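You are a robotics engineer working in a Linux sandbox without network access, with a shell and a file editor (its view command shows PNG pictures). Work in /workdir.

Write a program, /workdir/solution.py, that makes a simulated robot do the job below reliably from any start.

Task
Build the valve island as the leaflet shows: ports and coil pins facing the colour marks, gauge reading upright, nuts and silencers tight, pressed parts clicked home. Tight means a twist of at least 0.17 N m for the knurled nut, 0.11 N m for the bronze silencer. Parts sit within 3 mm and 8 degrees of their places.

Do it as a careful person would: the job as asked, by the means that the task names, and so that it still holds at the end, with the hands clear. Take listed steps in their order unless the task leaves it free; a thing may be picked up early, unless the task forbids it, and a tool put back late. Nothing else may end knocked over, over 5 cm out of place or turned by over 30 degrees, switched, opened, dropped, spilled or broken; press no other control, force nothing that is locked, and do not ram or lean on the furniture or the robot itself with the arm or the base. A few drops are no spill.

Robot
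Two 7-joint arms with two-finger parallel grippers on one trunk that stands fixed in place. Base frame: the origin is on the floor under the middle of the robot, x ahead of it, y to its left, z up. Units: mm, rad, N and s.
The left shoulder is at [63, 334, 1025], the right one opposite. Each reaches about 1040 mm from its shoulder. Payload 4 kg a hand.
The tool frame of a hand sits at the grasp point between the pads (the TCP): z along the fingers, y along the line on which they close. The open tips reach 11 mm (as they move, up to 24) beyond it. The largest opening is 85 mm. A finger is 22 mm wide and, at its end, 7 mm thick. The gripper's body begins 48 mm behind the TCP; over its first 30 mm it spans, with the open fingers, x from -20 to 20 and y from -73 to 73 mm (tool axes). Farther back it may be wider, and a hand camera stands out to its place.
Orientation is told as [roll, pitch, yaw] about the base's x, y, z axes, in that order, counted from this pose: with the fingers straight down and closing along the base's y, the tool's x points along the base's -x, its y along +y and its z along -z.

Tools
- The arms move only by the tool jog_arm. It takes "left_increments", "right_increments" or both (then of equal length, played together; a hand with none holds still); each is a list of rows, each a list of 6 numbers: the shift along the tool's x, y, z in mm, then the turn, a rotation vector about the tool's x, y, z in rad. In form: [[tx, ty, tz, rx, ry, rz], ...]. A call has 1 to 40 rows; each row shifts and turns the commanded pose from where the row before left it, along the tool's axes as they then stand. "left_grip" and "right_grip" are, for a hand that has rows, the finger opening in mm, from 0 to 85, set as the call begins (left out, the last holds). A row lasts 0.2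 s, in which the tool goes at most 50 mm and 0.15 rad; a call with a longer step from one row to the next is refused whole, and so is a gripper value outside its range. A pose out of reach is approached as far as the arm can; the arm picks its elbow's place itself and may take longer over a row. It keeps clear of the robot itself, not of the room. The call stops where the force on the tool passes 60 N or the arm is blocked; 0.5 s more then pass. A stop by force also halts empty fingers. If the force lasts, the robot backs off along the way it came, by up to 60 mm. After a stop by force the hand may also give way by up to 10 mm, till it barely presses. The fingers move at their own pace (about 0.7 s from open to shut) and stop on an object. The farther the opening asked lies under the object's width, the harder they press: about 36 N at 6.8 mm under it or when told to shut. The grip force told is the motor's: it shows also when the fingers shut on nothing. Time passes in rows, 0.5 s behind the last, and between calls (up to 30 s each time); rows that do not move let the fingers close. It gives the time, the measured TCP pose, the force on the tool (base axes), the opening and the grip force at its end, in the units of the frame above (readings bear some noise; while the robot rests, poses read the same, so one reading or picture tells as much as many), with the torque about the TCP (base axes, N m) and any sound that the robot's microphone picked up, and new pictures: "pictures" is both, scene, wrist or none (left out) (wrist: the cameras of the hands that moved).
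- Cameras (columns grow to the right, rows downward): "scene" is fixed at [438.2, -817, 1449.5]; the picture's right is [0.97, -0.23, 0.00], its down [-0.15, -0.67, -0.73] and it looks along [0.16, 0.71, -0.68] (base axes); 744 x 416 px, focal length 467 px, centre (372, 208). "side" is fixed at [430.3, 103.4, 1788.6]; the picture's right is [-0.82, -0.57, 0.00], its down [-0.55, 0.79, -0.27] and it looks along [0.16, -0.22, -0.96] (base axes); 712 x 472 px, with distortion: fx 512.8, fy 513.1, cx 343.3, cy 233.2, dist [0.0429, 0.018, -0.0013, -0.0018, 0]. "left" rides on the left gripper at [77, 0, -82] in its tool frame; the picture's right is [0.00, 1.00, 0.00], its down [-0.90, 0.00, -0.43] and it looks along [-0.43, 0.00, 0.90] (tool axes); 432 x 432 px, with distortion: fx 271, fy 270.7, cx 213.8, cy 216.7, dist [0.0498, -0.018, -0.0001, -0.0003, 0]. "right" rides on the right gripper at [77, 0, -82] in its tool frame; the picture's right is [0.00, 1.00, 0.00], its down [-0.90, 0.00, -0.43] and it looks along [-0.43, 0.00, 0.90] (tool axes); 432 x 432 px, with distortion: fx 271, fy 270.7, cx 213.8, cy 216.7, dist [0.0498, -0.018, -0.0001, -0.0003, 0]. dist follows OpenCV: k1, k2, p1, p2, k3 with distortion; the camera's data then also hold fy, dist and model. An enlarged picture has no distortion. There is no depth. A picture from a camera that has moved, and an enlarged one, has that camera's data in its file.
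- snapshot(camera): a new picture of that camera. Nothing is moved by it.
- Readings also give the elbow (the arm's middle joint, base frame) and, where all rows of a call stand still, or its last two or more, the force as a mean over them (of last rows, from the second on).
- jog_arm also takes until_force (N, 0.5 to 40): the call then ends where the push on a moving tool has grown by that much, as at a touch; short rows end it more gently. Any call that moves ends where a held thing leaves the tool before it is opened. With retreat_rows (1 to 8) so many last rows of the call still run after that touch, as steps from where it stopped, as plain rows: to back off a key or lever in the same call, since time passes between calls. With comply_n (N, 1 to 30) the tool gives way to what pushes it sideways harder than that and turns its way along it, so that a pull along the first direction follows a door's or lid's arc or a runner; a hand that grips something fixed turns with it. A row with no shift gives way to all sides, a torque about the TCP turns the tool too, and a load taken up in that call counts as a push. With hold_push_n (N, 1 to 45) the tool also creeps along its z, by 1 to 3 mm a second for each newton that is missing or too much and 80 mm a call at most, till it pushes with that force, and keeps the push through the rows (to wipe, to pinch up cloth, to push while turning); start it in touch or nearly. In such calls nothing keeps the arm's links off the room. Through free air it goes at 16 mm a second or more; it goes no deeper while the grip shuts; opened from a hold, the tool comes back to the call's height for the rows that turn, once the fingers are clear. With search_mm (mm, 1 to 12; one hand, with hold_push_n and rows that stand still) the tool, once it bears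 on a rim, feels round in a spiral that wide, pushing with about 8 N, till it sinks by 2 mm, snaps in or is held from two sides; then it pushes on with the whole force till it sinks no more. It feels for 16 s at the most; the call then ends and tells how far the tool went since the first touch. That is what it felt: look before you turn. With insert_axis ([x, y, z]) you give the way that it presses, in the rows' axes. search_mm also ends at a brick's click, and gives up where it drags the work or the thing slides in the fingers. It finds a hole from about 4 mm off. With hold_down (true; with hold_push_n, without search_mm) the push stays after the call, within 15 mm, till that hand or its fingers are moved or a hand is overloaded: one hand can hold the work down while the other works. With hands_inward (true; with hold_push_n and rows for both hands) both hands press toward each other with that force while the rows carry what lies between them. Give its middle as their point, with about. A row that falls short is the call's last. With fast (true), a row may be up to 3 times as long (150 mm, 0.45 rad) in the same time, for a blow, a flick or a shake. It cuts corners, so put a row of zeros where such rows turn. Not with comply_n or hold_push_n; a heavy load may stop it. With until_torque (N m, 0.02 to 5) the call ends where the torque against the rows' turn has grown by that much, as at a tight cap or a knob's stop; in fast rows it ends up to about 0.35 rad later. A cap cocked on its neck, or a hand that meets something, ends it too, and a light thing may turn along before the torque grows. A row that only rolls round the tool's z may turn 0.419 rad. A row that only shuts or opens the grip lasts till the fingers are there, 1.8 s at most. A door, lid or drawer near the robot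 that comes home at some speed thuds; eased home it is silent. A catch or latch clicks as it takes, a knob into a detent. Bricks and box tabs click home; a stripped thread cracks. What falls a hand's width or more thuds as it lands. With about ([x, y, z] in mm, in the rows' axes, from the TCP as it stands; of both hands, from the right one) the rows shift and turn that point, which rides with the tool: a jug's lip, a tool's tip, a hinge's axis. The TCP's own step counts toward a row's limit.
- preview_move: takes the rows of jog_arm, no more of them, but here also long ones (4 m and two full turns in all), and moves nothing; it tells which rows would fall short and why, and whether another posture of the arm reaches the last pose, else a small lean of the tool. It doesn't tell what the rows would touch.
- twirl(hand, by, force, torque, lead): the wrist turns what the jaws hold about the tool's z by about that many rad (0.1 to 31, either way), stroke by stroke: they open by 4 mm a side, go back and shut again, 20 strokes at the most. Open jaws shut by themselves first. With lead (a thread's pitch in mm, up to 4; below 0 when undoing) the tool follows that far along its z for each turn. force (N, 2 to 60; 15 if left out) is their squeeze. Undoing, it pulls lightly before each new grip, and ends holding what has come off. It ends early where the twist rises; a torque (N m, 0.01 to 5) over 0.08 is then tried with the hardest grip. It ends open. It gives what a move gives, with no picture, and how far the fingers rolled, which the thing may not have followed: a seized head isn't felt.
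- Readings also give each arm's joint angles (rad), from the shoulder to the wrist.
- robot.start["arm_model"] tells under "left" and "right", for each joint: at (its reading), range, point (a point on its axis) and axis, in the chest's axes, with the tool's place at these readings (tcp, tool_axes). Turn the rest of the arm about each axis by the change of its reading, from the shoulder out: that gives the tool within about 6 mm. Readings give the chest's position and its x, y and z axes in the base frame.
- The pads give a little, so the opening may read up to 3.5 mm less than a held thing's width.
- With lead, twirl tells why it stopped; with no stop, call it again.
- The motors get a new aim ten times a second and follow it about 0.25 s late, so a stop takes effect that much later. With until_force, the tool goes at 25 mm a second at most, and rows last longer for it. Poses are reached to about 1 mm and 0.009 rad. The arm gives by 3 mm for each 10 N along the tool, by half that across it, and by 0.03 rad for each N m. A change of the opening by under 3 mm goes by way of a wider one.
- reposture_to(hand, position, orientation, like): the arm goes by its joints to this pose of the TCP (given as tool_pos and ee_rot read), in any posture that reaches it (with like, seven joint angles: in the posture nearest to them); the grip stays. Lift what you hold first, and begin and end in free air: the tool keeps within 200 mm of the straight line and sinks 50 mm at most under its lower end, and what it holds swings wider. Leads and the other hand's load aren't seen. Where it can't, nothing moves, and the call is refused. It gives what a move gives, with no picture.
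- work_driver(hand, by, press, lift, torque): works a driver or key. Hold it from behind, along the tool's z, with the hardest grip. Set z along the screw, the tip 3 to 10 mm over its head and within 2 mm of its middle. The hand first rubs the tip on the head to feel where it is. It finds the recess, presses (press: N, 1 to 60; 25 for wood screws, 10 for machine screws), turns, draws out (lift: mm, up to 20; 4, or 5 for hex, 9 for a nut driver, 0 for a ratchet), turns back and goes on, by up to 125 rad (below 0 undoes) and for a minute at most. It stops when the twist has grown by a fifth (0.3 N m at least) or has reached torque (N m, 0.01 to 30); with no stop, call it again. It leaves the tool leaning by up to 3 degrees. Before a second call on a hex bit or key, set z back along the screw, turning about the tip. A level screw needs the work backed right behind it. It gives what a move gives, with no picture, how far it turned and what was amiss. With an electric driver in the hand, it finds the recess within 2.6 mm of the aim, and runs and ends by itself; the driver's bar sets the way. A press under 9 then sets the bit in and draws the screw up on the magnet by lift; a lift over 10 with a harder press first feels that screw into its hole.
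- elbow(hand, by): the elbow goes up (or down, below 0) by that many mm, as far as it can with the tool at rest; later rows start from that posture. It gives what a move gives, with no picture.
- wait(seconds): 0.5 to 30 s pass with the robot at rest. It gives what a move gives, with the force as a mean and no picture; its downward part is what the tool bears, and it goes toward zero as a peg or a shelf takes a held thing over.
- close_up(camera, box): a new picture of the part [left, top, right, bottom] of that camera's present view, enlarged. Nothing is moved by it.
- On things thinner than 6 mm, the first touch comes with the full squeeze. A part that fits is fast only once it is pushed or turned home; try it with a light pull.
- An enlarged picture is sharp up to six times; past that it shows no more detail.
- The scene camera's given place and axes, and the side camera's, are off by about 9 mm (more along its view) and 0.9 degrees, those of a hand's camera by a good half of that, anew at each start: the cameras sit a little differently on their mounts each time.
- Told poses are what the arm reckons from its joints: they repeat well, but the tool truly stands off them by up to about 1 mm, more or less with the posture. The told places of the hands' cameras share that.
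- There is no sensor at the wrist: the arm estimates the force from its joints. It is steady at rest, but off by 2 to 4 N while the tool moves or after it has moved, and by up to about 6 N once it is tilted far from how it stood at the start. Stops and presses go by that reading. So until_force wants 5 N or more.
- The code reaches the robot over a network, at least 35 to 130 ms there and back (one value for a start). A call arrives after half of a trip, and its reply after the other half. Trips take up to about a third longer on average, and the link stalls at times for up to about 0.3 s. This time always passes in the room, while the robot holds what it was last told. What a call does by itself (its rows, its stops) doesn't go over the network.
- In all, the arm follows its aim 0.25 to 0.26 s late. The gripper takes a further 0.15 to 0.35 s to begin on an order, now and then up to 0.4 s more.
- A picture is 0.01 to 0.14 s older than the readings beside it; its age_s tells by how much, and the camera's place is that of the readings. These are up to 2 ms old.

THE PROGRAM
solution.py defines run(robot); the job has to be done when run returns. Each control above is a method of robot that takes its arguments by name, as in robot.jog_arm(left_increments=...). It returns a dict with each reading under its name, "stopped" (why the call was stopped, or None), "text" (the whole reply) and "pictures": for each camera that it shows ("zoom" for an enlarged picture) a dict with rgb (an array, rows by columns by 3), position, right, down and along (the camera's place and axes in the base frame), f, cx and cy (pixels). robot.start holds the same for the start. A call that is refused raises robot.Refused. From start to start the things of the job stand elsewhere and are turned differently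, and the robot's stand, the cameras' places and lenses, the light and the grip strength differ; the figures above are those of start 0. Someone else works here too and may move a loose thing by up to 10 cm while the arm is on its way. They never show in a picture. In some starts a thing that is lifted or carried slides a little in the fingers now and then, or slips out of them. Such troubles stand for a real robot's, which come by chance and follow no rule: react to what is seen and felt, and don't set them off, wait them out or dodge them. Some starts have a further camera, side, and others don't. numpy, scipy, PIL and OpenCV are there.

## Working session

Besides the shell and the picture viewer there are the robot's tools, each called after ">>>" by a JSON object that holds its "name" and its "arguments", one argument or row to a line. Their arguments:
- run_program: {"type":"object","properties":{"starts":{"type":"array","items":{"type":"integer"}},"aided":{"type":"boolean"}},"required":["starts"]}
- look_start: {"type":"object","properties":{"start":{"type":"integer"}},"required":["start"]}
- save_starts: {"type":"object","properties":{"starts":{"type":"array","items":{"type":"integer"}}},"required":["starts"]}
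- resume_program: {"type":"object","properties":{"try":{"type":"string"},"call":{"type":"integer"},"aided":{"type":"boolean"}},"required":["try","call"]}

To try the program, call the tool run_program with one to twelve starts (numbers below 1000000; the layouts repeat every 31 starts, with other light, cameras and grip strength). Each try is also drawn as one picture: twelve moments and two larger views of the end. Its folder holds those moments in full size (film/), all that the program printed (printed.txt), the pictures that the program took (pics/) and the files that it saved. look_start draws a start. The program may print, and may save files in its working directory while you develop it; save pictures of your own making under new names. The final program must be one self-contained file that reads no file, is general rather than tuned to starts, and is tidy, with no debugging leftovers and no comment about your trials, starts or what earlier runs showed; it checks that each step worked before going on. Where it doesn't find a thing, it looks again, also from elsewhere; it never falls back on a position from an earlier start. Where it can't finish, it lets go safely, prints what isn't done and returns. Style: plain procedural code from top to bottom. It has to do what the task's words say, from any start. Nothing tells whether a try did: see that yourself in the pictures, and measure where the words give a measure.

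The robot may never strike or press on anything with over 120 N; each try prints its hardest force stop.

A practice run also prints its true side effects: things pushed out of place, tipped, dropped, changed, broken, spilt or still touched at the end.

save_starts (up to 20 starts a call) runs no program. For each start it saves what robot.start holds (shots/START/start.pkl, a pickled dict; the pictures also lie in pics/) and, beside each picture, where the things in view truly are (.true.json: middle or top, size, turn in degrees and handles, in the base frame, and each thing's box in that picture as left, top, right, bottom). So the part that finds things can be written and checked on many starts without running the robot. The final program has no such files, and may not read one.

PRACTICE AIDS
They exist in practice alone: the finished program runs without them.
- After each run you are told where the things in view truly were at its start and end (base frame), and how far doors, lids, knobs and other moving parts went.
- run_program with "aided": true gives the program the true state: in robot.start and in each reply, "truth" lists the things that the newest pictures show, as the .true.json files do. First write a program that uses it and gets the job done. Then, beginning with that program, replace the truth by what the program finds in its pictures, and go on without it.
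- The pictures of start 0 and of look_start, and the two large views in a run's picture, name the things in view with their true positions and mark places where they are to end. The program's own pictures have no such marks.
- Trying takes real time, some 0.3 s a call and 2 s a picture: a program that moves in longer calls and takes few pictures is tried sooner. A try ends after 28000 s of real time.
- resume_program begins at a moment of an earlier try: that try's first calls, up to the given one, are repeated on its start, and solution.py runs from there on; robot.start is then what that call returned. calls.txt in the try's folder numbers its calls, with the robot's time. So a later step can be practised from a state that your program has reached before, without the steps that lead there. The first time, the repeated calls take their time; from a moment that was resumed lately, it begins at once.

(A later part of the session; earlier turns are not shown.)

```bash
cd /workdir && ls -la . src dev runs shots | head -150 && cat mk.sh
```

```text
.:
total 64
drwxr-xr-x  9 agent agent  4096 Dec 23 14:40 .
drwxr-xr-x 22 root  root   4096 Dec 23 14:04 ..
drwxr-xr-x  2 agent agent  4096 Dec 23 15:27 __pycache__
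drwxr-xr-x  2 agent agent  4096 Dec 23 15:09 dev
-rwxr-xr-x  1 agent agent   392 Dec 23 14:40 mk.sh
drwxr-xr-x  2 agent agent  4096 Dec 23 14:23 pics
drwxr-xr-x 17 agent agent  4096 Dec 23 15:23 runs
drwxr-xr-x 18 agent agent  4096 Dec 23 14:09 shots
-rw-r--r--  1 agent agent 16067 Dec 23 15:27 solution.py
drwxr-xr-x  2 agent agent  4096 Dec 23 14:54 src
drwxr-xr-x  3 agent agent  4096 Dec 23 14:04 start0
-rw-r--r--  1 agent agent  1823 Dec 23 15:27 t.py

dev:
total 84
drwxr-xr-x 2 agent agent  4096 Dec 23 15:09 .
drwxr-xr-x 9 agent agent  4096 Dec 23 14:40 ..
-rw-r--r-- 1 agent agent  2802 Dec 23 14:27 base.py
-rw-r--r-- 1 agent agent   324 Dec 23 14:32 cal0.pkl
-rw-r--r-- 1 agent agent  2686 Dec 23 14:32 cal0.py
-rw-r--r-- 1 agent agent  1038 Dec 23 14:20 e1.py
-rw-r--r-- 1 agent agent  2045 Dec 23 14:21 e2.py
-rw-r--r-- 1 agent agent  2083 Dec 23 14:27 e3.py
-rw-r--r-- 1 agent agent   943 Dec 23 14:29 e4.py
-rw-r--r-- 1 agent agent  1487 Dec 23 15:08 hooks.py
-rw-r--r-- 1 agent agent 16067 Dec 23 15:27 lib.py
-rw-r--r-- 1 agent agent  2035 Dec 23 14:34 meas.py
-rw-r--r-- 1 agent agent   720 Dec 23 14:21 mont.py
-rw-r--r-- 1 agent agent   621 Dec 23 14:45 off.py
-rw-r--r-- 1 agent agent  1239 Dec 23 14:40 x1.py
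-rw-r--r-- 1 agent agent  3809 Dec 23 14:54 x2.py
-rw-r--r-- 1 agent agent  1968 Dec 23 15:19 x3.py
-rw-r--r-- 1 agent agent  2333 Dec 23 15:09 xh.py

runs:
total 68
drwxr-xr-x 17 agent agent 4096 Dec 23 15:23 .
drwxr-xr-x  9 agent agent 4096 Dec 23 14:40 ..
drwxr-xr-x  4 agent agent 4096 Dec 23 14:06 001_start0
drwxr-xr-x  4 agent agent 4096 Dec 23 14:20 003_start0
drwxr-xr-x  4 agent agent 4096 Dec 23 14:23 004_start0
drwxr-xr-x  4 agent agent 4096 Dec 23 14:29 005_start0
drwxr-xr-x  4 agent agent 4096 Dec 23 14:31 006_start0
drwxr-xr-x  4 agent agent 4096 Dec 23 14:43 007_start0
drwxr-xr-x  4 agent agent 4096 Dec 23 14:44 007_start14
drwxr-xr-x  4 agent agent 4096 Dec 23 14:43 007_start15
drwxr-xr-x  4 agent agent 4096 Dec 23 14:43 007_start4
drwxr-xr-x  4 agent agent 4096 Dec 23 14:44 007_start5
drwxr-xr-x  4 agent agent 4096 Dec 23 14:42 007_start8
drwxr-xr-x  4 agent agent 4096 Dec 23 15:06 008_start9
drwxr-xr-x  4 agent agent 4096 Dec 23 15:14 009_start9
drwxr-xr-x  4 agent agent 4096 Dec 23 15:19 010_start9
drwxr-xr-x  4 agent agent 4096 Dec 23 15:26 011_start9

shots:
total 72
drwxr-xr-x 18 agent agent 4096 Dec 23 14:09 .
drwxr-xr-x  9 agent agent 4096 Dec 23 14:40 ..
drwxr-xr-x  3 agent agent 4096 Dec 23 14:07 0
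drwxr-xr-x  3 agent agent 4096 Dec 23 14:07 1
drwxr-xr-x  3 agent agent 4096 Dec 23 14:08 10
drwxr-xr-x  3 agent agent 4096 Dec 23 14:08 11
drwxr-xr-x  3 agent agent 4096 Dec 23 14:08 12
drwxr-xr-x  3 agent agent 4096 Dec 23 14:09 13
drwxr-xr-x  3 agent agent 4096 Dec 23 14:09 14
drwxr-xr-x  3 agent agent 4096 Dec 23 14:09 15
drwxr-xr-x  3 agent agent 4096 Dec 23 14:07 2
drwxr-xr-x  3 agent agent 4096 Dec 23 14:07 3
drwxr-xr-x  3 agent agent 4096 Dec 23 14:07 4
drwxr-xr-x  3 agent agent 4096 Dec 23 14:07 5
drwxr-xr-x  3 agent agent 4096 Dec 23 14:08 6
drwxr-xr-x  3 agent agent 4096 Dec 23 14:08 7
drwxr-xr-x  3 agent agent 4096 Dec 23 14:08 8
drwxr-xr-x  3 agent agent 4096 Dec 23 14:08 9

src:
total 36
drwxr-xr-x 2 agent agent 4096 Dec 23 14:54 .
drwxr-xr-x 9 agent agent 4096 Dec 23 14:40 ..
-rw-r--r-- 1 agent agent  486 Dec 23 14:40 00_head.py
-rw-r--r-- 1 agent agent 3010 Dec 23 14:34 10_geometry.py
-rw-r--r-- 1 agent agent 2116 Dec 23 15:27 20_models.py
-rw-r--r-- 1 agent agent 4168 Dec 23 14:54 30_arms.py
-rw-r--r-- 1 agent agent 2828 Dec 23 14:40 40_pictures.py
-rw-r--r-- 1 agent agent 3449 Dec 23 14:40 45_manifold.py
#!/bin/bash
cd /workdir
python3 - "$@" <<'PY'
import sys,glob
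fs=sorted(glob.glob('src/*.py'))
if len(sys.argv)>1: fs+=['dev/hooks.py']+sys.argv[1:]
open('solution.py','w').write('\n\n\n'.join(open(f).read().strip('\n') for f in fs)+'\n')
open('dev/lib.py','w').write('\n\n\n'.join(open(f).read().strip('\n') for f in sorted(glob.glob('src/*.py')))+'\n')
PY
python3 -m py_compile solution.py
```

```bash
cd /workdir && cat src/*.py
```

```text
"""Builds the valve island: valves and plate, coils, nuts, silencers, then gauge and coupling.

Lengths are in mm. A pose is a 4 x 4 matrix, in the base frame unless said otherwise.
"""
import cv2
import numpy as np
from numpy.linalg import inv, norm
from scipy.optimize import least_squares
from scipy.spatial.transform import Rotation

HANDS = ("left", "right")
SIDE = {"left": 1, "right": -1}

# All that is known of the robot and the bench; filled in as the job goes on.
world = {}
# ---------------------------------------------------------------- geometry

def shift(x=0.0, y=0.0, z=0.0):
    pose = np.eye(4)
    pose[:3, 3] = x, y, z
    return pose


def turn(axis, degrees):
    """A turn about the x, y or z axis."""
    i, j = {"x": (1, 2), "y": (2, 0), "z": (0, 1)}[axis]
    c, s = np.cos(np.radians(degrees)), np.sin(np.radians(degrees))
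    pose = np.eye(4)
    pose[i, i], pose[i, j], pose[j, i], pose[j, j] = c, -s, s, c
    return pose


def twist(six):
    """A shift and a rotation vector as one pose."""
    pose = shift(*six[:3])
    pose[:3, :3] = cv2.Rodrigues(np.array(six[3:6], float))[0]
    return pose


def untwist(pose):
    return np.r_[pose[:3, 3], Rotation.from_matrix(pose[:3, :3]).as_rotvec()]


def apply(pose, points):
    return np.asarray(points, float) @ pose[:3, :3].T + pose[:3, 3]


def unit(vectors):
    return vectors / np.maximum(norm(vectors, axis=-1, keepdims=True), 1e-9)


def solid(lower, upper, colour, smooth=False):
    """The convex body between two rings of corners, with points sampled along its edges."""
    n = len(lower)
    corners = np.vstack([lower, upper])
    ahead = np.roll(np.arange(n), -1)
    axis = upper.mean(0) - lower.mean(0)
    normals = unit(np.vstack([np.cross(lower[ahead] - lower, upper - lower), -axis, axis]))
    offsets = np.sum(normals * np.vstack([lower, lower[0], upper[0]]), 1)
    samples = []
    for i, j in enumerate(ahead):
        for a, b, other, soft in ((i, j, n, False), (n + i, n + j, n + 1, False), (j, n + j, j, smooth)):
            edge = corners[b] - corners[a]
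            count = int(np.ceil(norm(edge) / 1.5 - 0.2))
            for k in range(count):
                samples.append(np.r_[corners[a] + edge * (k + 0.5) / count, unit(edge),
                                     normals[i], normals[other], soft])
    return {"corners": corners, "normals": normals, "offsets": offsets, "colour": colour,
            "edges": np.array(samples)}


def box(x0, x1, y0, y1, z0, z1, colour=None):
    ring = np.array([[x0, y0, 0], [x1, y0, 0], [x1, y1, 0], [x0, y1, 0]], float)
    return solid(ring + [0, 0, z0], ring + [0, 0, z1], colour)


def drum(r0, r1, z0, z1, colour=None, at=np.eye(4), sides=24):
    """A cylinder or cone about the z axis of the pose 'at'."""
    angles = np.arange(sides) * 2 * np.pi / sides
    ring = np.c_[np.cos(angles), np.sin(angles), np.zeros(sides)]
    return solid(apply(at, ring * r0 + [0, 0, z0]), apply(at, ring * r1 + [0, 0, z1]), colour, sides > 6)


def hidden(points, eye, solids, shrink=0.2):
    """Which points one of the solids hides from the eye."""
    result = np.zeros(len(points), bool)
    for body in solids:
        outside = points @ body["normals"].T - body["offsets"] + shrink
        rate = (eye - points) @ body["normals"].T + 1e-9
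        crossing = -outside / rate
        enters = np.where(rate < 0, crossing, 0).max(1)
        leaves = np.where(rate > 0, crossing, 1).min(1)
        result |= enters < leaves
    return result
# ---------------------------------------------------------------- the things

# The manifold's frame lies on its top at the middle station; x points away from the colour marks.
BENCH_HEIGHT = 740.0
MANIFOLD_HEIGHT = 36.0
STATIONS = (108.0, 54.0, 0.0, -54.0, -108.0)
EXHAUST_PORTS = ((26.0, -162.0), (-26.0, -162.0))
GAUGE_PORT = (26.0, -220.0)
AIR_PORT = (-30.0, -220.0)
VALVE_COLOURS = ("red", "yellow", "green", "blue")


# A part's frame lies under its middle or bore, and is turned like the manifold's once it is fitted.
def valve_solids(colour):
    solids = [box(-30, 30, -15, 15, 0, 9.5), box(-29.7, 29.7, -14.7, 14.7, 9.5, 27.8, colour),
              drum(4.5, 4.5, 28, 58, at=shift(8)), drum(4, 4, 58, 69.5, at=shift(8)),
              drum(3, 3, 27.8, 28, at=shift(-23.3))]
    for side in (-1, 1):
        port = shift(0, 7 * side, 18) @ turn("y", -90)
        solids += [drum(5, 5, 30, 37.3, at=port), drum(5, 5, 37.3, 39.3, at=port),
                   box(-8, 20, 13 * side - 1.2, 13 * side + 1.2, 27.8, 30, colour)]
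    return solids


SOLIDS = {
    **{colour + " valve": valve_solids(colour) for colour in VALVE_COLOURS},
    "plate": [box(-30, 30, -15, 15, 0, 15.8, "black"), drum(2.8, 2.8, -0.1, 0, "black", shift(21)),
              drum(2.8, 2.8, -0.1, 0, "black", shift(-21))],
    "coil": [box(-16, 12, -11, 11, 0, 30, "black"), drum(5, 5, 30, 30.1, "black"), drum(5, 5, -0.1, 0, "black"),
             box(-26, -16, -3.2, 3.2, 23.2, 24), box(-26, -16, 5.1, 5.9, 7.7, 14), box(-26, -16, -5.9, -5.1, 7.7, 14)],
    "nut": [drum(12.1, 12.1, 3, 14.6, "yellow"), drum(10, 10, 0, 3, "yellow"),
            drum(4.3, 4.3, 14.9, 15), drum(4.3, 4.3, -0.1, 0)],
    "silencer": [drum(9.8, 8.4, 16.5, 43.3, "bronze"), drum(10.7, 10.7, 8, 16.5, "yellow"),
                 drum(6.3, 6.3, 0, 8, "yellow")],
    "coupling": [drum(11.5, 11.5, 25.5, 45.3, "blue"), drum(10.2, 10.2, 14, 25.5), drum(5, 5, 0, 14),
                 drum(9, 9, 45.3, 52), drum(5.4, 5.4, 52, 52.1, "blue")],
    "gauge": [drum(20, 20, 24, 46, "black"), drum(18, 18, 46, 46.1, "white"), drum(7, 7, 14, 24), drum(4, 4, 0, 14)],
}
# ---------------------------------------------------------------- arms

FINGERS_DOWN = turn("x", 180)       # the hand's camera is on the side away from the robot
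WRIST_BEHIND_TCP = 309.5
CAMERA_LEAN = 25.5
CAMERA_MOUNT = shift(77, 0, -82) @ turn("y", -CAMERA_LEAN) @ turn("z", 90)


def command(name, **arguments):
    reply = getattr(world["robot"], name)(**arguments)
    if "left_tool_pos" in reply:
        world["reading"] = reply
    return reply


def reading(hand, name):
    return np.array(world["reading"][hand + "_" + name], float)


def tool_pose(hand):
    roll, pitch, yaw = np.degrees(reading(hand, "ee_rot"))
    return shift(*reading(hand, "tool_pos")) @ turn("z", yaw) @ turn("y", pitch) @ turn("x", roll) @ turn("y", 180)


def aimed(point, heading, lean):
    """The tool at a point, its fingers leaning toward a heading, its camera on top."""
    return shift(*point) @ turn("z", heading) @ turn("y", -lean) @ FINGERS_DOWN


def shoulder(hand):
    return np.array([60.0, 330.0 * SIDE[hand], 1025.0])


def bearing(hand, point):
    way = np.asarray(point)[..., :2] - shoulder(hand)[:2]
    return np.degrees(np.arctan2(way[..., 1], way[..., 0]))


def wrapped(degrees):
    return (degrees + 180) % 360 - 180


def wrist(poses):
    return poses[..., :3, 3] - WRIST_BEHIND_TCP * poses[..., :3, 2]


def heading_of(poses):
    """Where the tool's camera would point to if the tool were set upright."""
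    axes = poses[..., :3, :3] * [1, -1, -1]
    return np.degrees(np.arctan2(axes[..., 1, 0] - axes[..., 0, 1], axes[..., 0, 0] + axes[..., 1, 1]))


def coordinates(hand, pose, about=0.0):
    """Place, lean and heading, the heading counted so that no move crosses the last joint's stop."""
    middle = bearing(hand, wrist(pose)) + about
    heading = middle + wrapped(heading_of(pose) - middle)
    lean = untwist(pose @ FINGERS_DOWN @ turn("z", -heading))
    return np.r_[pose[:3, 3], lean[3:], heading]


def rows_through(hand, poses, mm=45.0, rad=0.13):
    """The rows that take the tool from where it is through the poses."""
    last_joint = np.degrees(reading(hand, "joint angles")[6])
    stages = [coordinates(hand, tool_pose(hand), -SIDE[hand] * last_joint / 2)]
    for pose in poses:
        first = stages[-1]
        way = coordinates(hand, pose) - first
        count = int(np.ceil(max(norm(way[:3]) / mm, (norm(way[3:6]) + abs(np.radians(way[6]))) / rad, 1)))
        stages += [first + way * (i + 1) / count for i in range(count)]
    path = [twist(stage) @ turn("z", stage[6]) @ FINGERS_DOWN for stage in stages]
    return [untwist(inv(a) @ b).tolist() for a, b in zip(path, path[1:])]


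def jog(hand, rows, grip=None, **options):
    if grip is not None:
        options[hand + "_grip"] = float(np.clip(grip, 0, 85))
    for first in range(0, len(rows), 40):
        reply = command("jog_arm", **{hand + "_increments": rows[first:first + 40]}, **options)
        if reply["stopped"]:
            break
    return reply


def still(count):
    return [[0.0] * 6] * count


def error_to(hand, pose):
    """How far the tool is from a pose, in mm and degrees."""
    error = untwist(inv(tool_pose(hand)) @ pose)
    return norm(error[:3]), np.degrees(norm(error[3:]))


def move(hand, *poses, mm=45.0, rad=0.13, grip=None, within=3.0):
    """Goes through the poses and trims the last one. Tells whether the tool got there."""
    reply = jog(hand, rows_through(hand, poses, mm, rad) + still(1), grip)
    for _ in range(4):
        off, askew = error_to(hand, poses[-1])
        if reply["stopped"] or off > 25 or askew > 10 or (off < within and askew < within):
            break
        reply = jog(hand, rows_through(hand, poses[-1:], 10.0) + still(1))
    off, askew = error_to(hand, poses[-1])
    return not reply["stopped"] and off < 3 and askew < 3


def viewpoint(point, distance, heading, lean=CAMERA_LEAN):
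    """The tool pose from which the hand's camera looks straight at a point."""
    camera = aimed([0, 0, 0], heading, lean) @ CAMERA_MOUNT
    return aimed(np.asarray(point) - apply(camera, [0, 0, distance]), heading, lean)


def rest_pose(hand):
    return aimed([450, 400 * SIDE[hand], 1000], 0, 5)
# ---------------------------------------------------------------- pictures

def photograph(hand, point=None, radius=0.0):
    """A picture from a hand's camera: its whole view, or enlarged round a point."""
    lens = world["lens"][hand]
    size = lens["rgb"].shape[0]
    frame = [0, 0, size, size]
    if point is not None:
        x, y, z = apply(inv(tool_pose(hand) @ CAMERA_MOUNT @ world["mount error"][hand]), point)
        half = np.clip(lens["f"] * radius / z, size / 12, size / 2)
        u, v = np.clip([lens["cx"] + lens["f"] * x / z, lens["cy"] + lens["f"] * y / z], half, size - half)
        frame = [int(u - half), int(v - half), int(u - half) + int(2 * half), int(v - half) + int(2 * half)]
    shot = command("close_up", camera=hand, box=frame)["pictures"]["zoom"]
    told = shift(*shot["position"])
    told[:3, :3] = np.c_[shot["right"], shot["down"], shot["along"]]
    return {"rgb": shot["rgb"], "f": shot["f"], "centre": np.array([shot["cx"], shot["cy"]]) - 0.5,
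            "told": told, "camera": told @ world["mount error"][hand],
            "tool": tool_pose(hand), "opening": float(reading(hand, "width"))}


def project(picture, points):
    local = (np.asarray(points, float) - picture["camera"][:3, 3]) @ picture["camera"][:3, :3]
    return picture["centre"] + picture["f"] * local[..., :2] / np.maximum(local[..., 2:], 1.0)


def on_level(picture, pixels, z):
    """Where the rays through pixels meet a level plane."""
    flat = (np.asarray(pixels, float) - picture["centre"]) / picture["f"]
    rays = np.concatenate([flat, np.ones_like(flat[..., :1])], -1) @ picture["camera"][:3, :3].T
    eye = picture["camera"][:3, 3]
    return eye + rays * (z - eye[2]) / rays[..., 2:]


def sample(image, pixels):
    pixels = pixels.astype(np.float32)
    return cv2.remap(image, pixels[..., 0], pixels[..., 1], cv2.INTER_LINEAR)


def grid(half_x, half_y, step):
    """Points of the plane z = 0, with x along the rows and y along the columns."""
    x, y = np.meshgrid(np.arange(-half_x, half_x + step / 2, step),
                       np.arange(-half_y, half_y + step / 2, step), indexing="ij")
    return np.dstack([x, y, np.zeros_like(x)])


def best_match(image, pattern):
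    """How well the pattern fits at best, and how many rows and columns off the middle it does."""
    scores = np.nan_to_num(cv2.matchTemplate(image, pattern, cv2.TM_CCOEFF_NORMED))
    inner = scores[1:-1, 1:-1]
    i, j = np.add(np.unravel_index(inner.argmax(), inner.shape), 1)
    offset = []
    for (a, b, c), index, size in ((scores[i - 1:i + 2, j], i, scores.shape[0]),
                                   (scores[i, j - 1:j + 2], j, scores.shape[1])):
        offset.append(index - (size - 1) / 2 + np.clip((c - a) / (4 * b - 2 * a - 2 * c + 1e-9), -1, 1))
    return float(scores[i, j]), np.array(offset)
# ---------------------------------------------------------------- the manifold, and the cameras' true mounts

def manifold_paint(points):
    """The colours of the manifold's top at points of its frame."""
    x, y = points[..., 0], points[..., 1]
    paint = np.empty(points.shape, np.float32)
    paint[:] = 100, 104, 110
    paint[(abs(x) < 52) & (y < 135) & (y > -251)] = 140, 140, 136
    marks = [(175, 55, 50), (190, 155, 45), (45, 130, 70), (55, 85, 165), (45, 45, 45)]
    for station, mark in zip(STATIONS, marks):
        paint[(abs(x) < 15) & (abs(y - station) < 9)] = 40
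        paint[(abs(x + 48) < 4.5) & (abs(y - station) < 12)] = mark
        for dot in (-9, 0, 9):
            paint[np.hypot(x - dot, y - station) < 3] = 88
    for port in (GAUGE_PORT, AIR_PORT):
        paint[abs(np.hypot(x - port[0], y - port[1]) - 7) < 2] = 75, 145, 195
    return paint


def spot_manifold(picture):
    """The manifold's rough pose in a picture from above, and how well it fits."""
    middle = on_level(picture, picture["centre"], BENCH_HEIGHT + MANIFOLD_HEIGHT)
    pattern = cv2.blur(manifold_paint(grid(60, 204, 3) + [0, -58, 0]), (2, 2))
    image = cv2.blur(picture["rgb"].astype(np.float32), (3, 3))
    found = []
    for heading in range(-60, 61, 2):
        frame = shift(*middle) @ turn("z", heading)
        score, offset = best_match(sample(image, project(picture, apply(frame, grid(300, 330, 3)))), pattern)
        found.append((score, frame @ shift(3 * offset[0], 3 * offset[1] + 58)))
    return max(found, key=lambda item: item[0])


def spot_gaskets(picture, manifold, reach):
    """The stations whose gaskets show, each with the pixel of its middle."""
    pattern = cv2.GaussianBlur(manifold_paint(grid(18, 13, 0.25))[..., 1], (0, 0), 1.5)
    grey = picture["rgb"].mean(2).astype(np.float32)
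    seen = []
    for station in STATIONS:
        frame = manifold @ shift(y=station)
        patch = sample(grey, project(picture, apply(frame, grid(18 + reach, 13 + reach, 0.25))))
        score, offset = best_match(patch, pattern)
        if score > (0.8 if reach > 5 else 0.92):
            seen.append((station, project(picture, apply(frame, np.r_[offset * 0.25, 0]))))
    return seen


def solve_mount(pictures, manifold):
    """The camera's error on its mount, the manifold's pose and the misfit that is left, in mm."""
    def poses(values):
        return twist(values[:6]), manifold @ shift(*values[6:9]) @ turn("z", values[9])

    def misfits(values, sightings):
        error, pose = poses(values)
        result = [values[:6] / [60, 60, 60, 0.1, 0.1, 0.1]]
        for picture, station, pixel in sightings:
            point = apply(pose, [0, station, 0])
            scale = norm(point - picture["told"][:3, 3]) / picture["f"]
            result.append((project({**picture, "camera": picture["told"] @ error}, point) - pixel) * scale)
        return np.concatenate(result)

    values = np.zeros(10)
    for reach in (22, 8, 2):
        error, pose = poses(values)
        sightings = [(picture, *seen) for picture in pictures
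                     for seen in spot_gaskets({**picture, "camera": picture["told"] @ error}, pose, reach)]
        if len(sightings) < 8:
            return error, pose, np.inf
        solution = least_squares(misfits, values, args=(sightings,), loss="soft_l1", f_scale=0.5, x_scale="jac")
        values = solution.x
    return (*poses(values), float(np.std(solution.fun[6:])))
```

```bash
cd /workdir && cat dev/hooks.py dev/x1.py dev/xh.py dev/x2.py dev/x3.py dev/off.py dev/mont.py
```

```text
import pickle, time, sys, traceback
LOG=[];_f=open('log.txt','w')
def log(*a):
    print(*a,file=_f);_f.flush()
np.set_printoptions(suppress=True,precision=2,linewidth=200)
_command=command;_N=[0];TRUTH=[None]
def command(name,**k):
    t=time.time();r=_command(name,**k);_N[0]+=1
    if r.get('truth'): TRUTH[0]=r['truth']
    h=k.get('hand') or ('left' if 'left_increments' in k else 'right')
    ex=[l for l in r['text'].split('\n') if not l.startswith(('left_','right_','chest','clock')) and 'joints allow' not in l]
    op={a:(len(b) if 'incr' in a else b) for a,b in k.items()}
    fr=[f.name for f in traceback.extract_stack()[-5:-1]]
    if 'left_tool_pos' in r:
        log(f'  #{_N[0]}','/'.join(fr),name,op,'t',r['clock'],f'({time.time()-t:.1f}s)',r[h+'_tool_pos'],r[h+'_ee_rot'],'F',r[h+'_contact_force'],'M',r[h+'_moment'],'w',r[h+'_width'],r[h+'_finger_force'],'q',r[h+'_joint angles'],'STOP' if r['stopped'] else '',ex or '')
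    else: log(f'  #{_N[0]}','/'.join(fr),name,f'pic{len(LOG)}' if name=='close_up' else ex,f'({time.time()-t:.1f}s)')
    return r
_photo=photograph
def photograph(hand,point=None,radius=0.0):
    p=_photo(hand,point,radius)
    q=dict(p,hand=hand,call=_N[0],tag=traceback.extract_stack()[-2].name,truth=TRUTH[0]);q['rgb']=cv2.imencode('.png',q['rgb'])[1]
    LOG.append(q);return p
def dump():
    pickle.dump(LOG,open('log.pkl','wb'))
    pickle.dump({k:v for k,v in world.items() if k not in('robot','lens','reading')},open('world.pkl','wb'))
def run(robot):
    world.update({'robot':robot,'reading':robot.start,'lens':robot.start['pictures'],'mount error':{h:np.eye(4) for h in HANDS},'manifold':{}})
    try:
        for h in HANDS: move(h,rest_pose(h))
        move('left',viewpoint([680,-40,776],330,-20))
        sc,M=spot_manifold(photograph('left'))
        for h in HANDS:
            s=SIDE[h];pics=[]
            for y,d,hd,lean in [(30,170,-15,27),(50,150,-65,30),(50,160,25,42),(0,250,-35,35),(30,170,-20,58)]:
                ok=move(h,viewpoint(apply(M,[0,y*s,0]),d,hd*s,lean));pics.append(photograph(h));LOG[-1]['tag']='cal'
                if not ok: print('short',h,hd)
            e,P,r=solve_mount(pics,M);world['mount error'][h]=e;world['manifold'][h]=P
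            print(round(sc,2),h,untwist(e)[:3],P[:3,3],round(np.degrees(untwist(P)[5]),2),round(r,2))
            for x,y in [(30,120),(-210,120),(-210,390),(30,390)]:
                p=apply(P,[x,y*s-40,-36])
                ok=move(h,viewpoint(p,310,0,25.5));photograph(h);LOG[-1]['tag']='survey'
                if not ok: print('short',h,x,y)
            move(h,viewpoint(apply(P,[140,200*s-58,90]),380,-35*s,70));photograph(h);LOG[-1]['tag']='leaf'
            move(h,rest_pose(h))
    finally: dump()
def tip(w): return -32.8+np.sqrt(57.15**2-(w/2-5)**2)
def setup(robot):
    world.update({'robot':robot,'reading':robot.start,'lens':robot.start['pictures'],'mount error':{h:np.eye(4) for h in HANDS},'manifold':{}})
    for h in HANDS: move(h,rest_pose(h))
    move('left',viewpoint([660,-40,776],330,-20))
    sc,M=spot_manifold(photograph('left'))
    for h in HANDS:
        s=SIDE[h];pics=[]
        for y,d,hd,lean in [(30,190,-15,27),(50,180,-65,30),(50,190,25,40),(0,270,-35,35),(30,220,-20,50)]:
            ok=move(h,viewpoint(apply(M,[0,y*s,0]),d,hd*s,lean));pics.append(photograph(h))
        e,P,r=solve_mount(pics,M);world['mount error'][h]=e;world['manifold'][h]=P
        log(round(sc,2),h,untwist(e)[:3],P[:3,3],round(np.degrees(untwist(P)[5]),2),round(r,2))
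        move(h,rest_pose(h))
def up(P,z): Q=P.copy();Q[2,3]=z;return Q
def take(h,part,g,w):
    G=part@g
    move(h,up(tool_pose(h),900),up(G,900),shift(z=50)@G,grip=w+16)
    move(h,G,mm=20,within=.4);jog(h,still(1),grip=0)
    move(h,up(G,900));photograph(h,apply(tool_pose(h),[0,0,15]),45)
def rel(h,g,goal,tag):
    e=untwist(inv(goal)@tool_pose(h)@inv(g));r=world['reading']
    ex=[l for l in r['text'].split('\n') if not l.startswith(('left_','right_','chest','clock')) and 'joints allow' not in l]
    log('>>',tag,e[:3],np.degrees(e[3:]),'F',reading(h,'contact_force'),'M',reading(h,'moment'),'w',reading(h,'width'),reading(h,'finger_force'),ex or '')
def down(h,mm,f,step=2):
    return jog(h,rows_through(h,[shift(z=-mm)@tool_pose(h)],step)+still(2),until_force=f)
def put(h,g,goal,above,presses):
    G=goal@g
    move(h,up(G,920),shift(z=above)@G,within=.25);rel(h,g,goal,'above');photograph(h,apply(tool_pose(h),[0,0,15]),45)
    down(h,above+3,6,3);rel(h,g,goal,'touch')
    for i in range(presses):
        jog(h,rows_through(h,[shift(z=-1.5)@tool_pose(h)],1)+still(2));rel(h,g,goal,'press')
        if norm(reading(h,'contact_force'))>42:break
def free(h,g,goal,w):
    f=reading(h,'contact_force')[2]
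    jog(h,rows_through(h,[shift(z=max(f-2,0)*.28)@tool_pose(h)],3)+still(2));rel(h,g,goal,'eased')
    jog(h,still(1),grip=w+12);rel(h,g,goal,'open')
    move(h,up(tool_pose(h),900));photograph(h,goal[:3,3],50)
    log([(t['name'],apply(inv(world['manifold'][h]),t['centre']),t['yaw'],t['tilt']) for t in TRUTH[0] if t['centre'][2]>778])
def tip(w): return -32.8+np.sqrt(57.15**2-(w/2-5)**2)
def setup(robot):
    world.update({'robot':robot,'reading':robot.start,'lens':robot.start['pictures'],'mount error':{h:np.eye(4) for h in HANDS},'manifold':{}})
    for h in HANDS: move(h,rest_pose(h))
    move('left',viewpoint([660,-40,776],330,-20))
    sc,M=spot_manifold(photograph('left'))
    for h in HANDS:
        s=SIDE[h];pics=[]
        for y,d,hd,lean in [(30,190,-15,27),(50,180,-65,30),(50,190,25,40),(0,270,-35,35),(30,220,-20,50)]:
            ok=move(h,viewpoint(apply(M,[0,y*s,0]),d,hd*s,lean));pics.append(photograph(h))
        e,P,r=solve_mount(pics,M);world['mount error'][h]=e;world['manifold'][h]=P
        log(round(sc,2),h,untwist(e)[:3],P[:3,3],round(np.degrees(untwist(P)[5]),2),round(r,2))
        move(h,rest_pose(h))
def up(P,z): Q=P.copy();Q[2,3]=z;return Q
def take(h,part,g,w):
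    G=part@g
    move(h,up(tool_pose(h),900),up(G,900),shift(z=50)@G,grip=w+16)
    move(h,G,mm=20,within=.4);jog(h,still(1),grip=0)
    move(h,up(G,900));photograph(h,apply(tool_pose(h),[0,0,15]),45)
def rel(h,g,goal,tag):
    e=untwist(inv(goal)@tool_pose(h)@inv(g));r=world['reading']
    ex=[l for l in r['text'].split('\n') if not l.startswith(('left_','right_','chest','clock')) and 'joints allow' not in l]
    log('>>',tag,e[:3],np.degrees(e[3:]),'F',reading(h,'contact_force'),'M',reading(h,'moment'),'w',reading(h,'width'),reading(h,'finger_force'),ex or '')
def down(h,mm,f,step=2):
    return jog(h,rows_through(h,[shift(z=-mm)@tool_pose(h)],step)+still(2),until_force=f)
def put(h,g,goal,above,presses):
    G=goal@g
    move(h,up(G,920),shift(z=above)@G,within=.25);rel(h,g,goal,'above');photograph(h,apply(tool_pose(h),[0,0,15]),45)
    down(h,above+3,6,3);rel(h,g,goal,'touch')
    for i in range(presses):
        jog(h,rows_through(h,[shift(z=-1.5)@tool_pose(h)],1)+still(2));rel(h,g,goal,'press')
        if norm(reading(h,'contact_force'))>42:break
def free(h,g,goal,w):
    f=reading(h,'contact_force')[2]
    jog(h,rows_through(h,[shift(z=max(f-2,0)*.28)@tool_pose(h)],3)+still(2));rel(h,g,goal,'eased')
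    jog(h,still(1),grip=w+12);rel(h,g,goal,'open')
    move(h,up(tool_pose(h),900));photograph(h,goal[:3,3],50)
    log([(t['name'],apply(inv(world['manifold'][h]),t['centre']),t['yaw'],t['tilt']) for t in TRUTH[0] if t['centre'][2]>778])
def run(robot):
  try:
    setup(robot);h='left';M=world['manifold'][h]
    g=aimed([-4,0,15],0,25)@shift(z=8-tip(30));goal=M
    take(h,shift(543,270,740)@turn('z',44)@shift(4),g,30);put(h,g,goal,12,10);free(h,g,goal,30)
    g=aimed([0,0,19],0,25)@shift(z=9-tip(22));goal=M@shift(8,0,26)
    take(h,shift(487,54,740)@turn('z',17)@shift(7),g,22);put(h,g,goal,48,4);free(h,g,goal,22)
    g=aimed([0,0,10],0,0)@shift(z=7-tip(24));goal=M@shift(8,0,56)
    take(h,shift(471,230,740),g,25);put(h,g,goal,18,0)
    for i in range(3):
        r=command('twirl',hand=h,by=10,force=15,torque=0.22,lead=1.25);rel(h,g,goal,'twirl')
        photograph(h,goal[:3,3],40);log([(t['centre'],t['yaw'],t['tilt']) for t in TRUTH[0] if t['centre'][2]>830])
        if 'tight' in r['text'] or r['stopped']: break
    free(h,g,goal,25)
    move(h,rest_pose(h));h='right';M=world['manifold'][h]
    g=aimed([0,0,35],0,25)@shift(z=9-tip(23));goal=M@shift(*AIR_PORT,-12.5)
    take(h,shift(543,-194,740),g,23);put(h,g,goal,18,10);free(h,g,goal,23)
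    g=aimed([0,0,30],0,0)@shift(z=11-tip(18));goal=M@shift(26,-162,-8)
    take(h,shift(541,-432,740),g,20);put(h,g,goal,12,0)
    for i in range(3):
        r=command('twirl',hand=h,by=10,force=15,torque=0.15,lead=1.25);rel(h,g,goal,'twirl')
        photograph(h,goal[:3,3],40);log([(t['centre'],t['yaw'],t['tilt']) for t in TRUTH[0] if 'sil' in t['name']])
        if 'tight' in r['text'] or r['stopped']: break
    free(h,g,goal,20)
  finally: dump()
def nut(h):
    photograph(h,apply(tool_pose(h),[0,0,15]),40);log('   truth',[(t['centre'],t['yaw'],t['tilt']) for t in TRUTH[0] if (t['centre'][2]>830 if h=='left' else 'sil' in t['name'] and t['centre'][2]>780)])
def rows_of(path): return [untwist(inv(a)@b).tolist() for a,b in zip(path,path[1:])]
def short(h,tag):
    r=world['reading'];ex=[l[:40] for l in r['text'].split('\n') if not l.startswith(('left_','right_','chest','clock')) and 'joints allow' not in l]
    return f"{tag} {heading_of(tool_pose(h)):.0f}: {reading(h,'moment')[2]} w{reading(h,'width')} {ex or ''}|"
def run(robot):
  try:
    world.update({'robot':robot,'reading':robot.start,'lens':{h:dict(rgb=np.zeros((432,432,3)),f=271,cx=213.8,cy=216.7) for h in HANDS},'mount error':{h:np.eye(4) for h in HANDS}})
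    M=shift(618.,24.3,776)@turn('z',.1);world['manifold']={'left':M,'right':M};h='left'
    goal=M@shift(8,0,58)
    def at(z,hd=0,lean=25): return goal@turn('z',hd)@aimed([3,0,z],0,lean)@shift(z=-23.8)
    def sweep(z,a0,n,st,lean=25):
        jog(h,still(1),grip=31);move(h,at(z,a0,lean));o=short(h,'free');jog(h,still(1),grip=0);o+=short(h,'grip')
        for i in range(n): jog(h,rows_of([at(z,-st*i,lean),at(z,-st*i-st,lean)])+still(1));o+=short(h,'')
        jog(h,still(1),grip=31);log(o+short(h,'open'));nut(h)
    sweep(6.5,20,14,4)
    move(h,up(tool_pose(h),920),rest_pose(h));h='right'
    g=aimed([0,0,30],0,25)@shift(z=11-23.8);goal=M@shift(26,-162,-8)
    take(h,shift(541,-432,740),g,20);put(h,g,goal,12,0);nut(h)
    C=tool_pose(h);jog(h,rows_of([goal@turn('z',-7*i)@inv(goal)@C for i in range(6)]));jog(h,still(1),grip=21);nut(h)
    for k in range(7):
        move(h,at(27-k*.7));C=tool_pose(h);path=[C];a,b=12,4
        for i in range(2):
            for s in (1,-1): path+=[shift(s*x,-s*b)@C for x in (-a,a)]
        jog(h,rows_of(path+[shift(-a*.6)@C,C]));nut(h)
    sweep(23,25,12,4)
    move(h,at(23,25,10),grip=34)
    sweep(11.5,30,16,4,10)
  finally: dump()
import sys,pickle,glob,json,time;sys.path.insert(0,'/workdir/dev')
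from lib import *
import lib
from mont import mont
np.set_printoptions(suppress=True,precision=2,linewidth=200)
def load(run):
    run=glob.glob(f'/workdir/runs/{run}')[0]
    L=pickle.load(open(run+'/log.pkl','rb'))
    for l in L: l['rgb']=cv2.imdecode(l['rgb'],1)
    world.clear();world.update(pickle.load(open(run+'/world.pkl','rb')))
    return L
def truth(s):
    th={}
    for f in glob.glob(f'/workdir/shots/{s}/pics/*.true.json'):
        for t in json.load(open(f))['things']: th[(t['name'],tuple(t['centre']))]=t
    return list(th.values())
import sys
from PIL import Image, ImageDraw
def mont(files,out,cols=3,scale=1.0):
    ims=[Image.open(f).convert('RGB') if isinstance(f,str) else Image.fromarray(f) for f in files]
    ims=[i.resize((int(i.size[0]*scale),int(i.size[1]*scale)),Image.LANCZOS) for i in ims]
    W=max(i.size[0] for i in ims);H=max(i.size[1] for i in ims)
    m=Image.new('RGB',(W*min(cols,len(ims)),H*((len(ims)+cols-1)//cols)))
    for k,i in enumerate(ims):
        if isinstance(files[k],str): ImageDraw.Draw(i).text((2,2),files[k].split('/')[-1][:-4],fill=(255,255,0))
        m.paste(i,((k%cols)*W,(k//cols)*H))
    m.save(out)
if __name__=='__main__':
    mont(sys.argv[3:],'/workdir/pics/m.png',int(sys.argv[1]),float(sys.argv[2]))
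```

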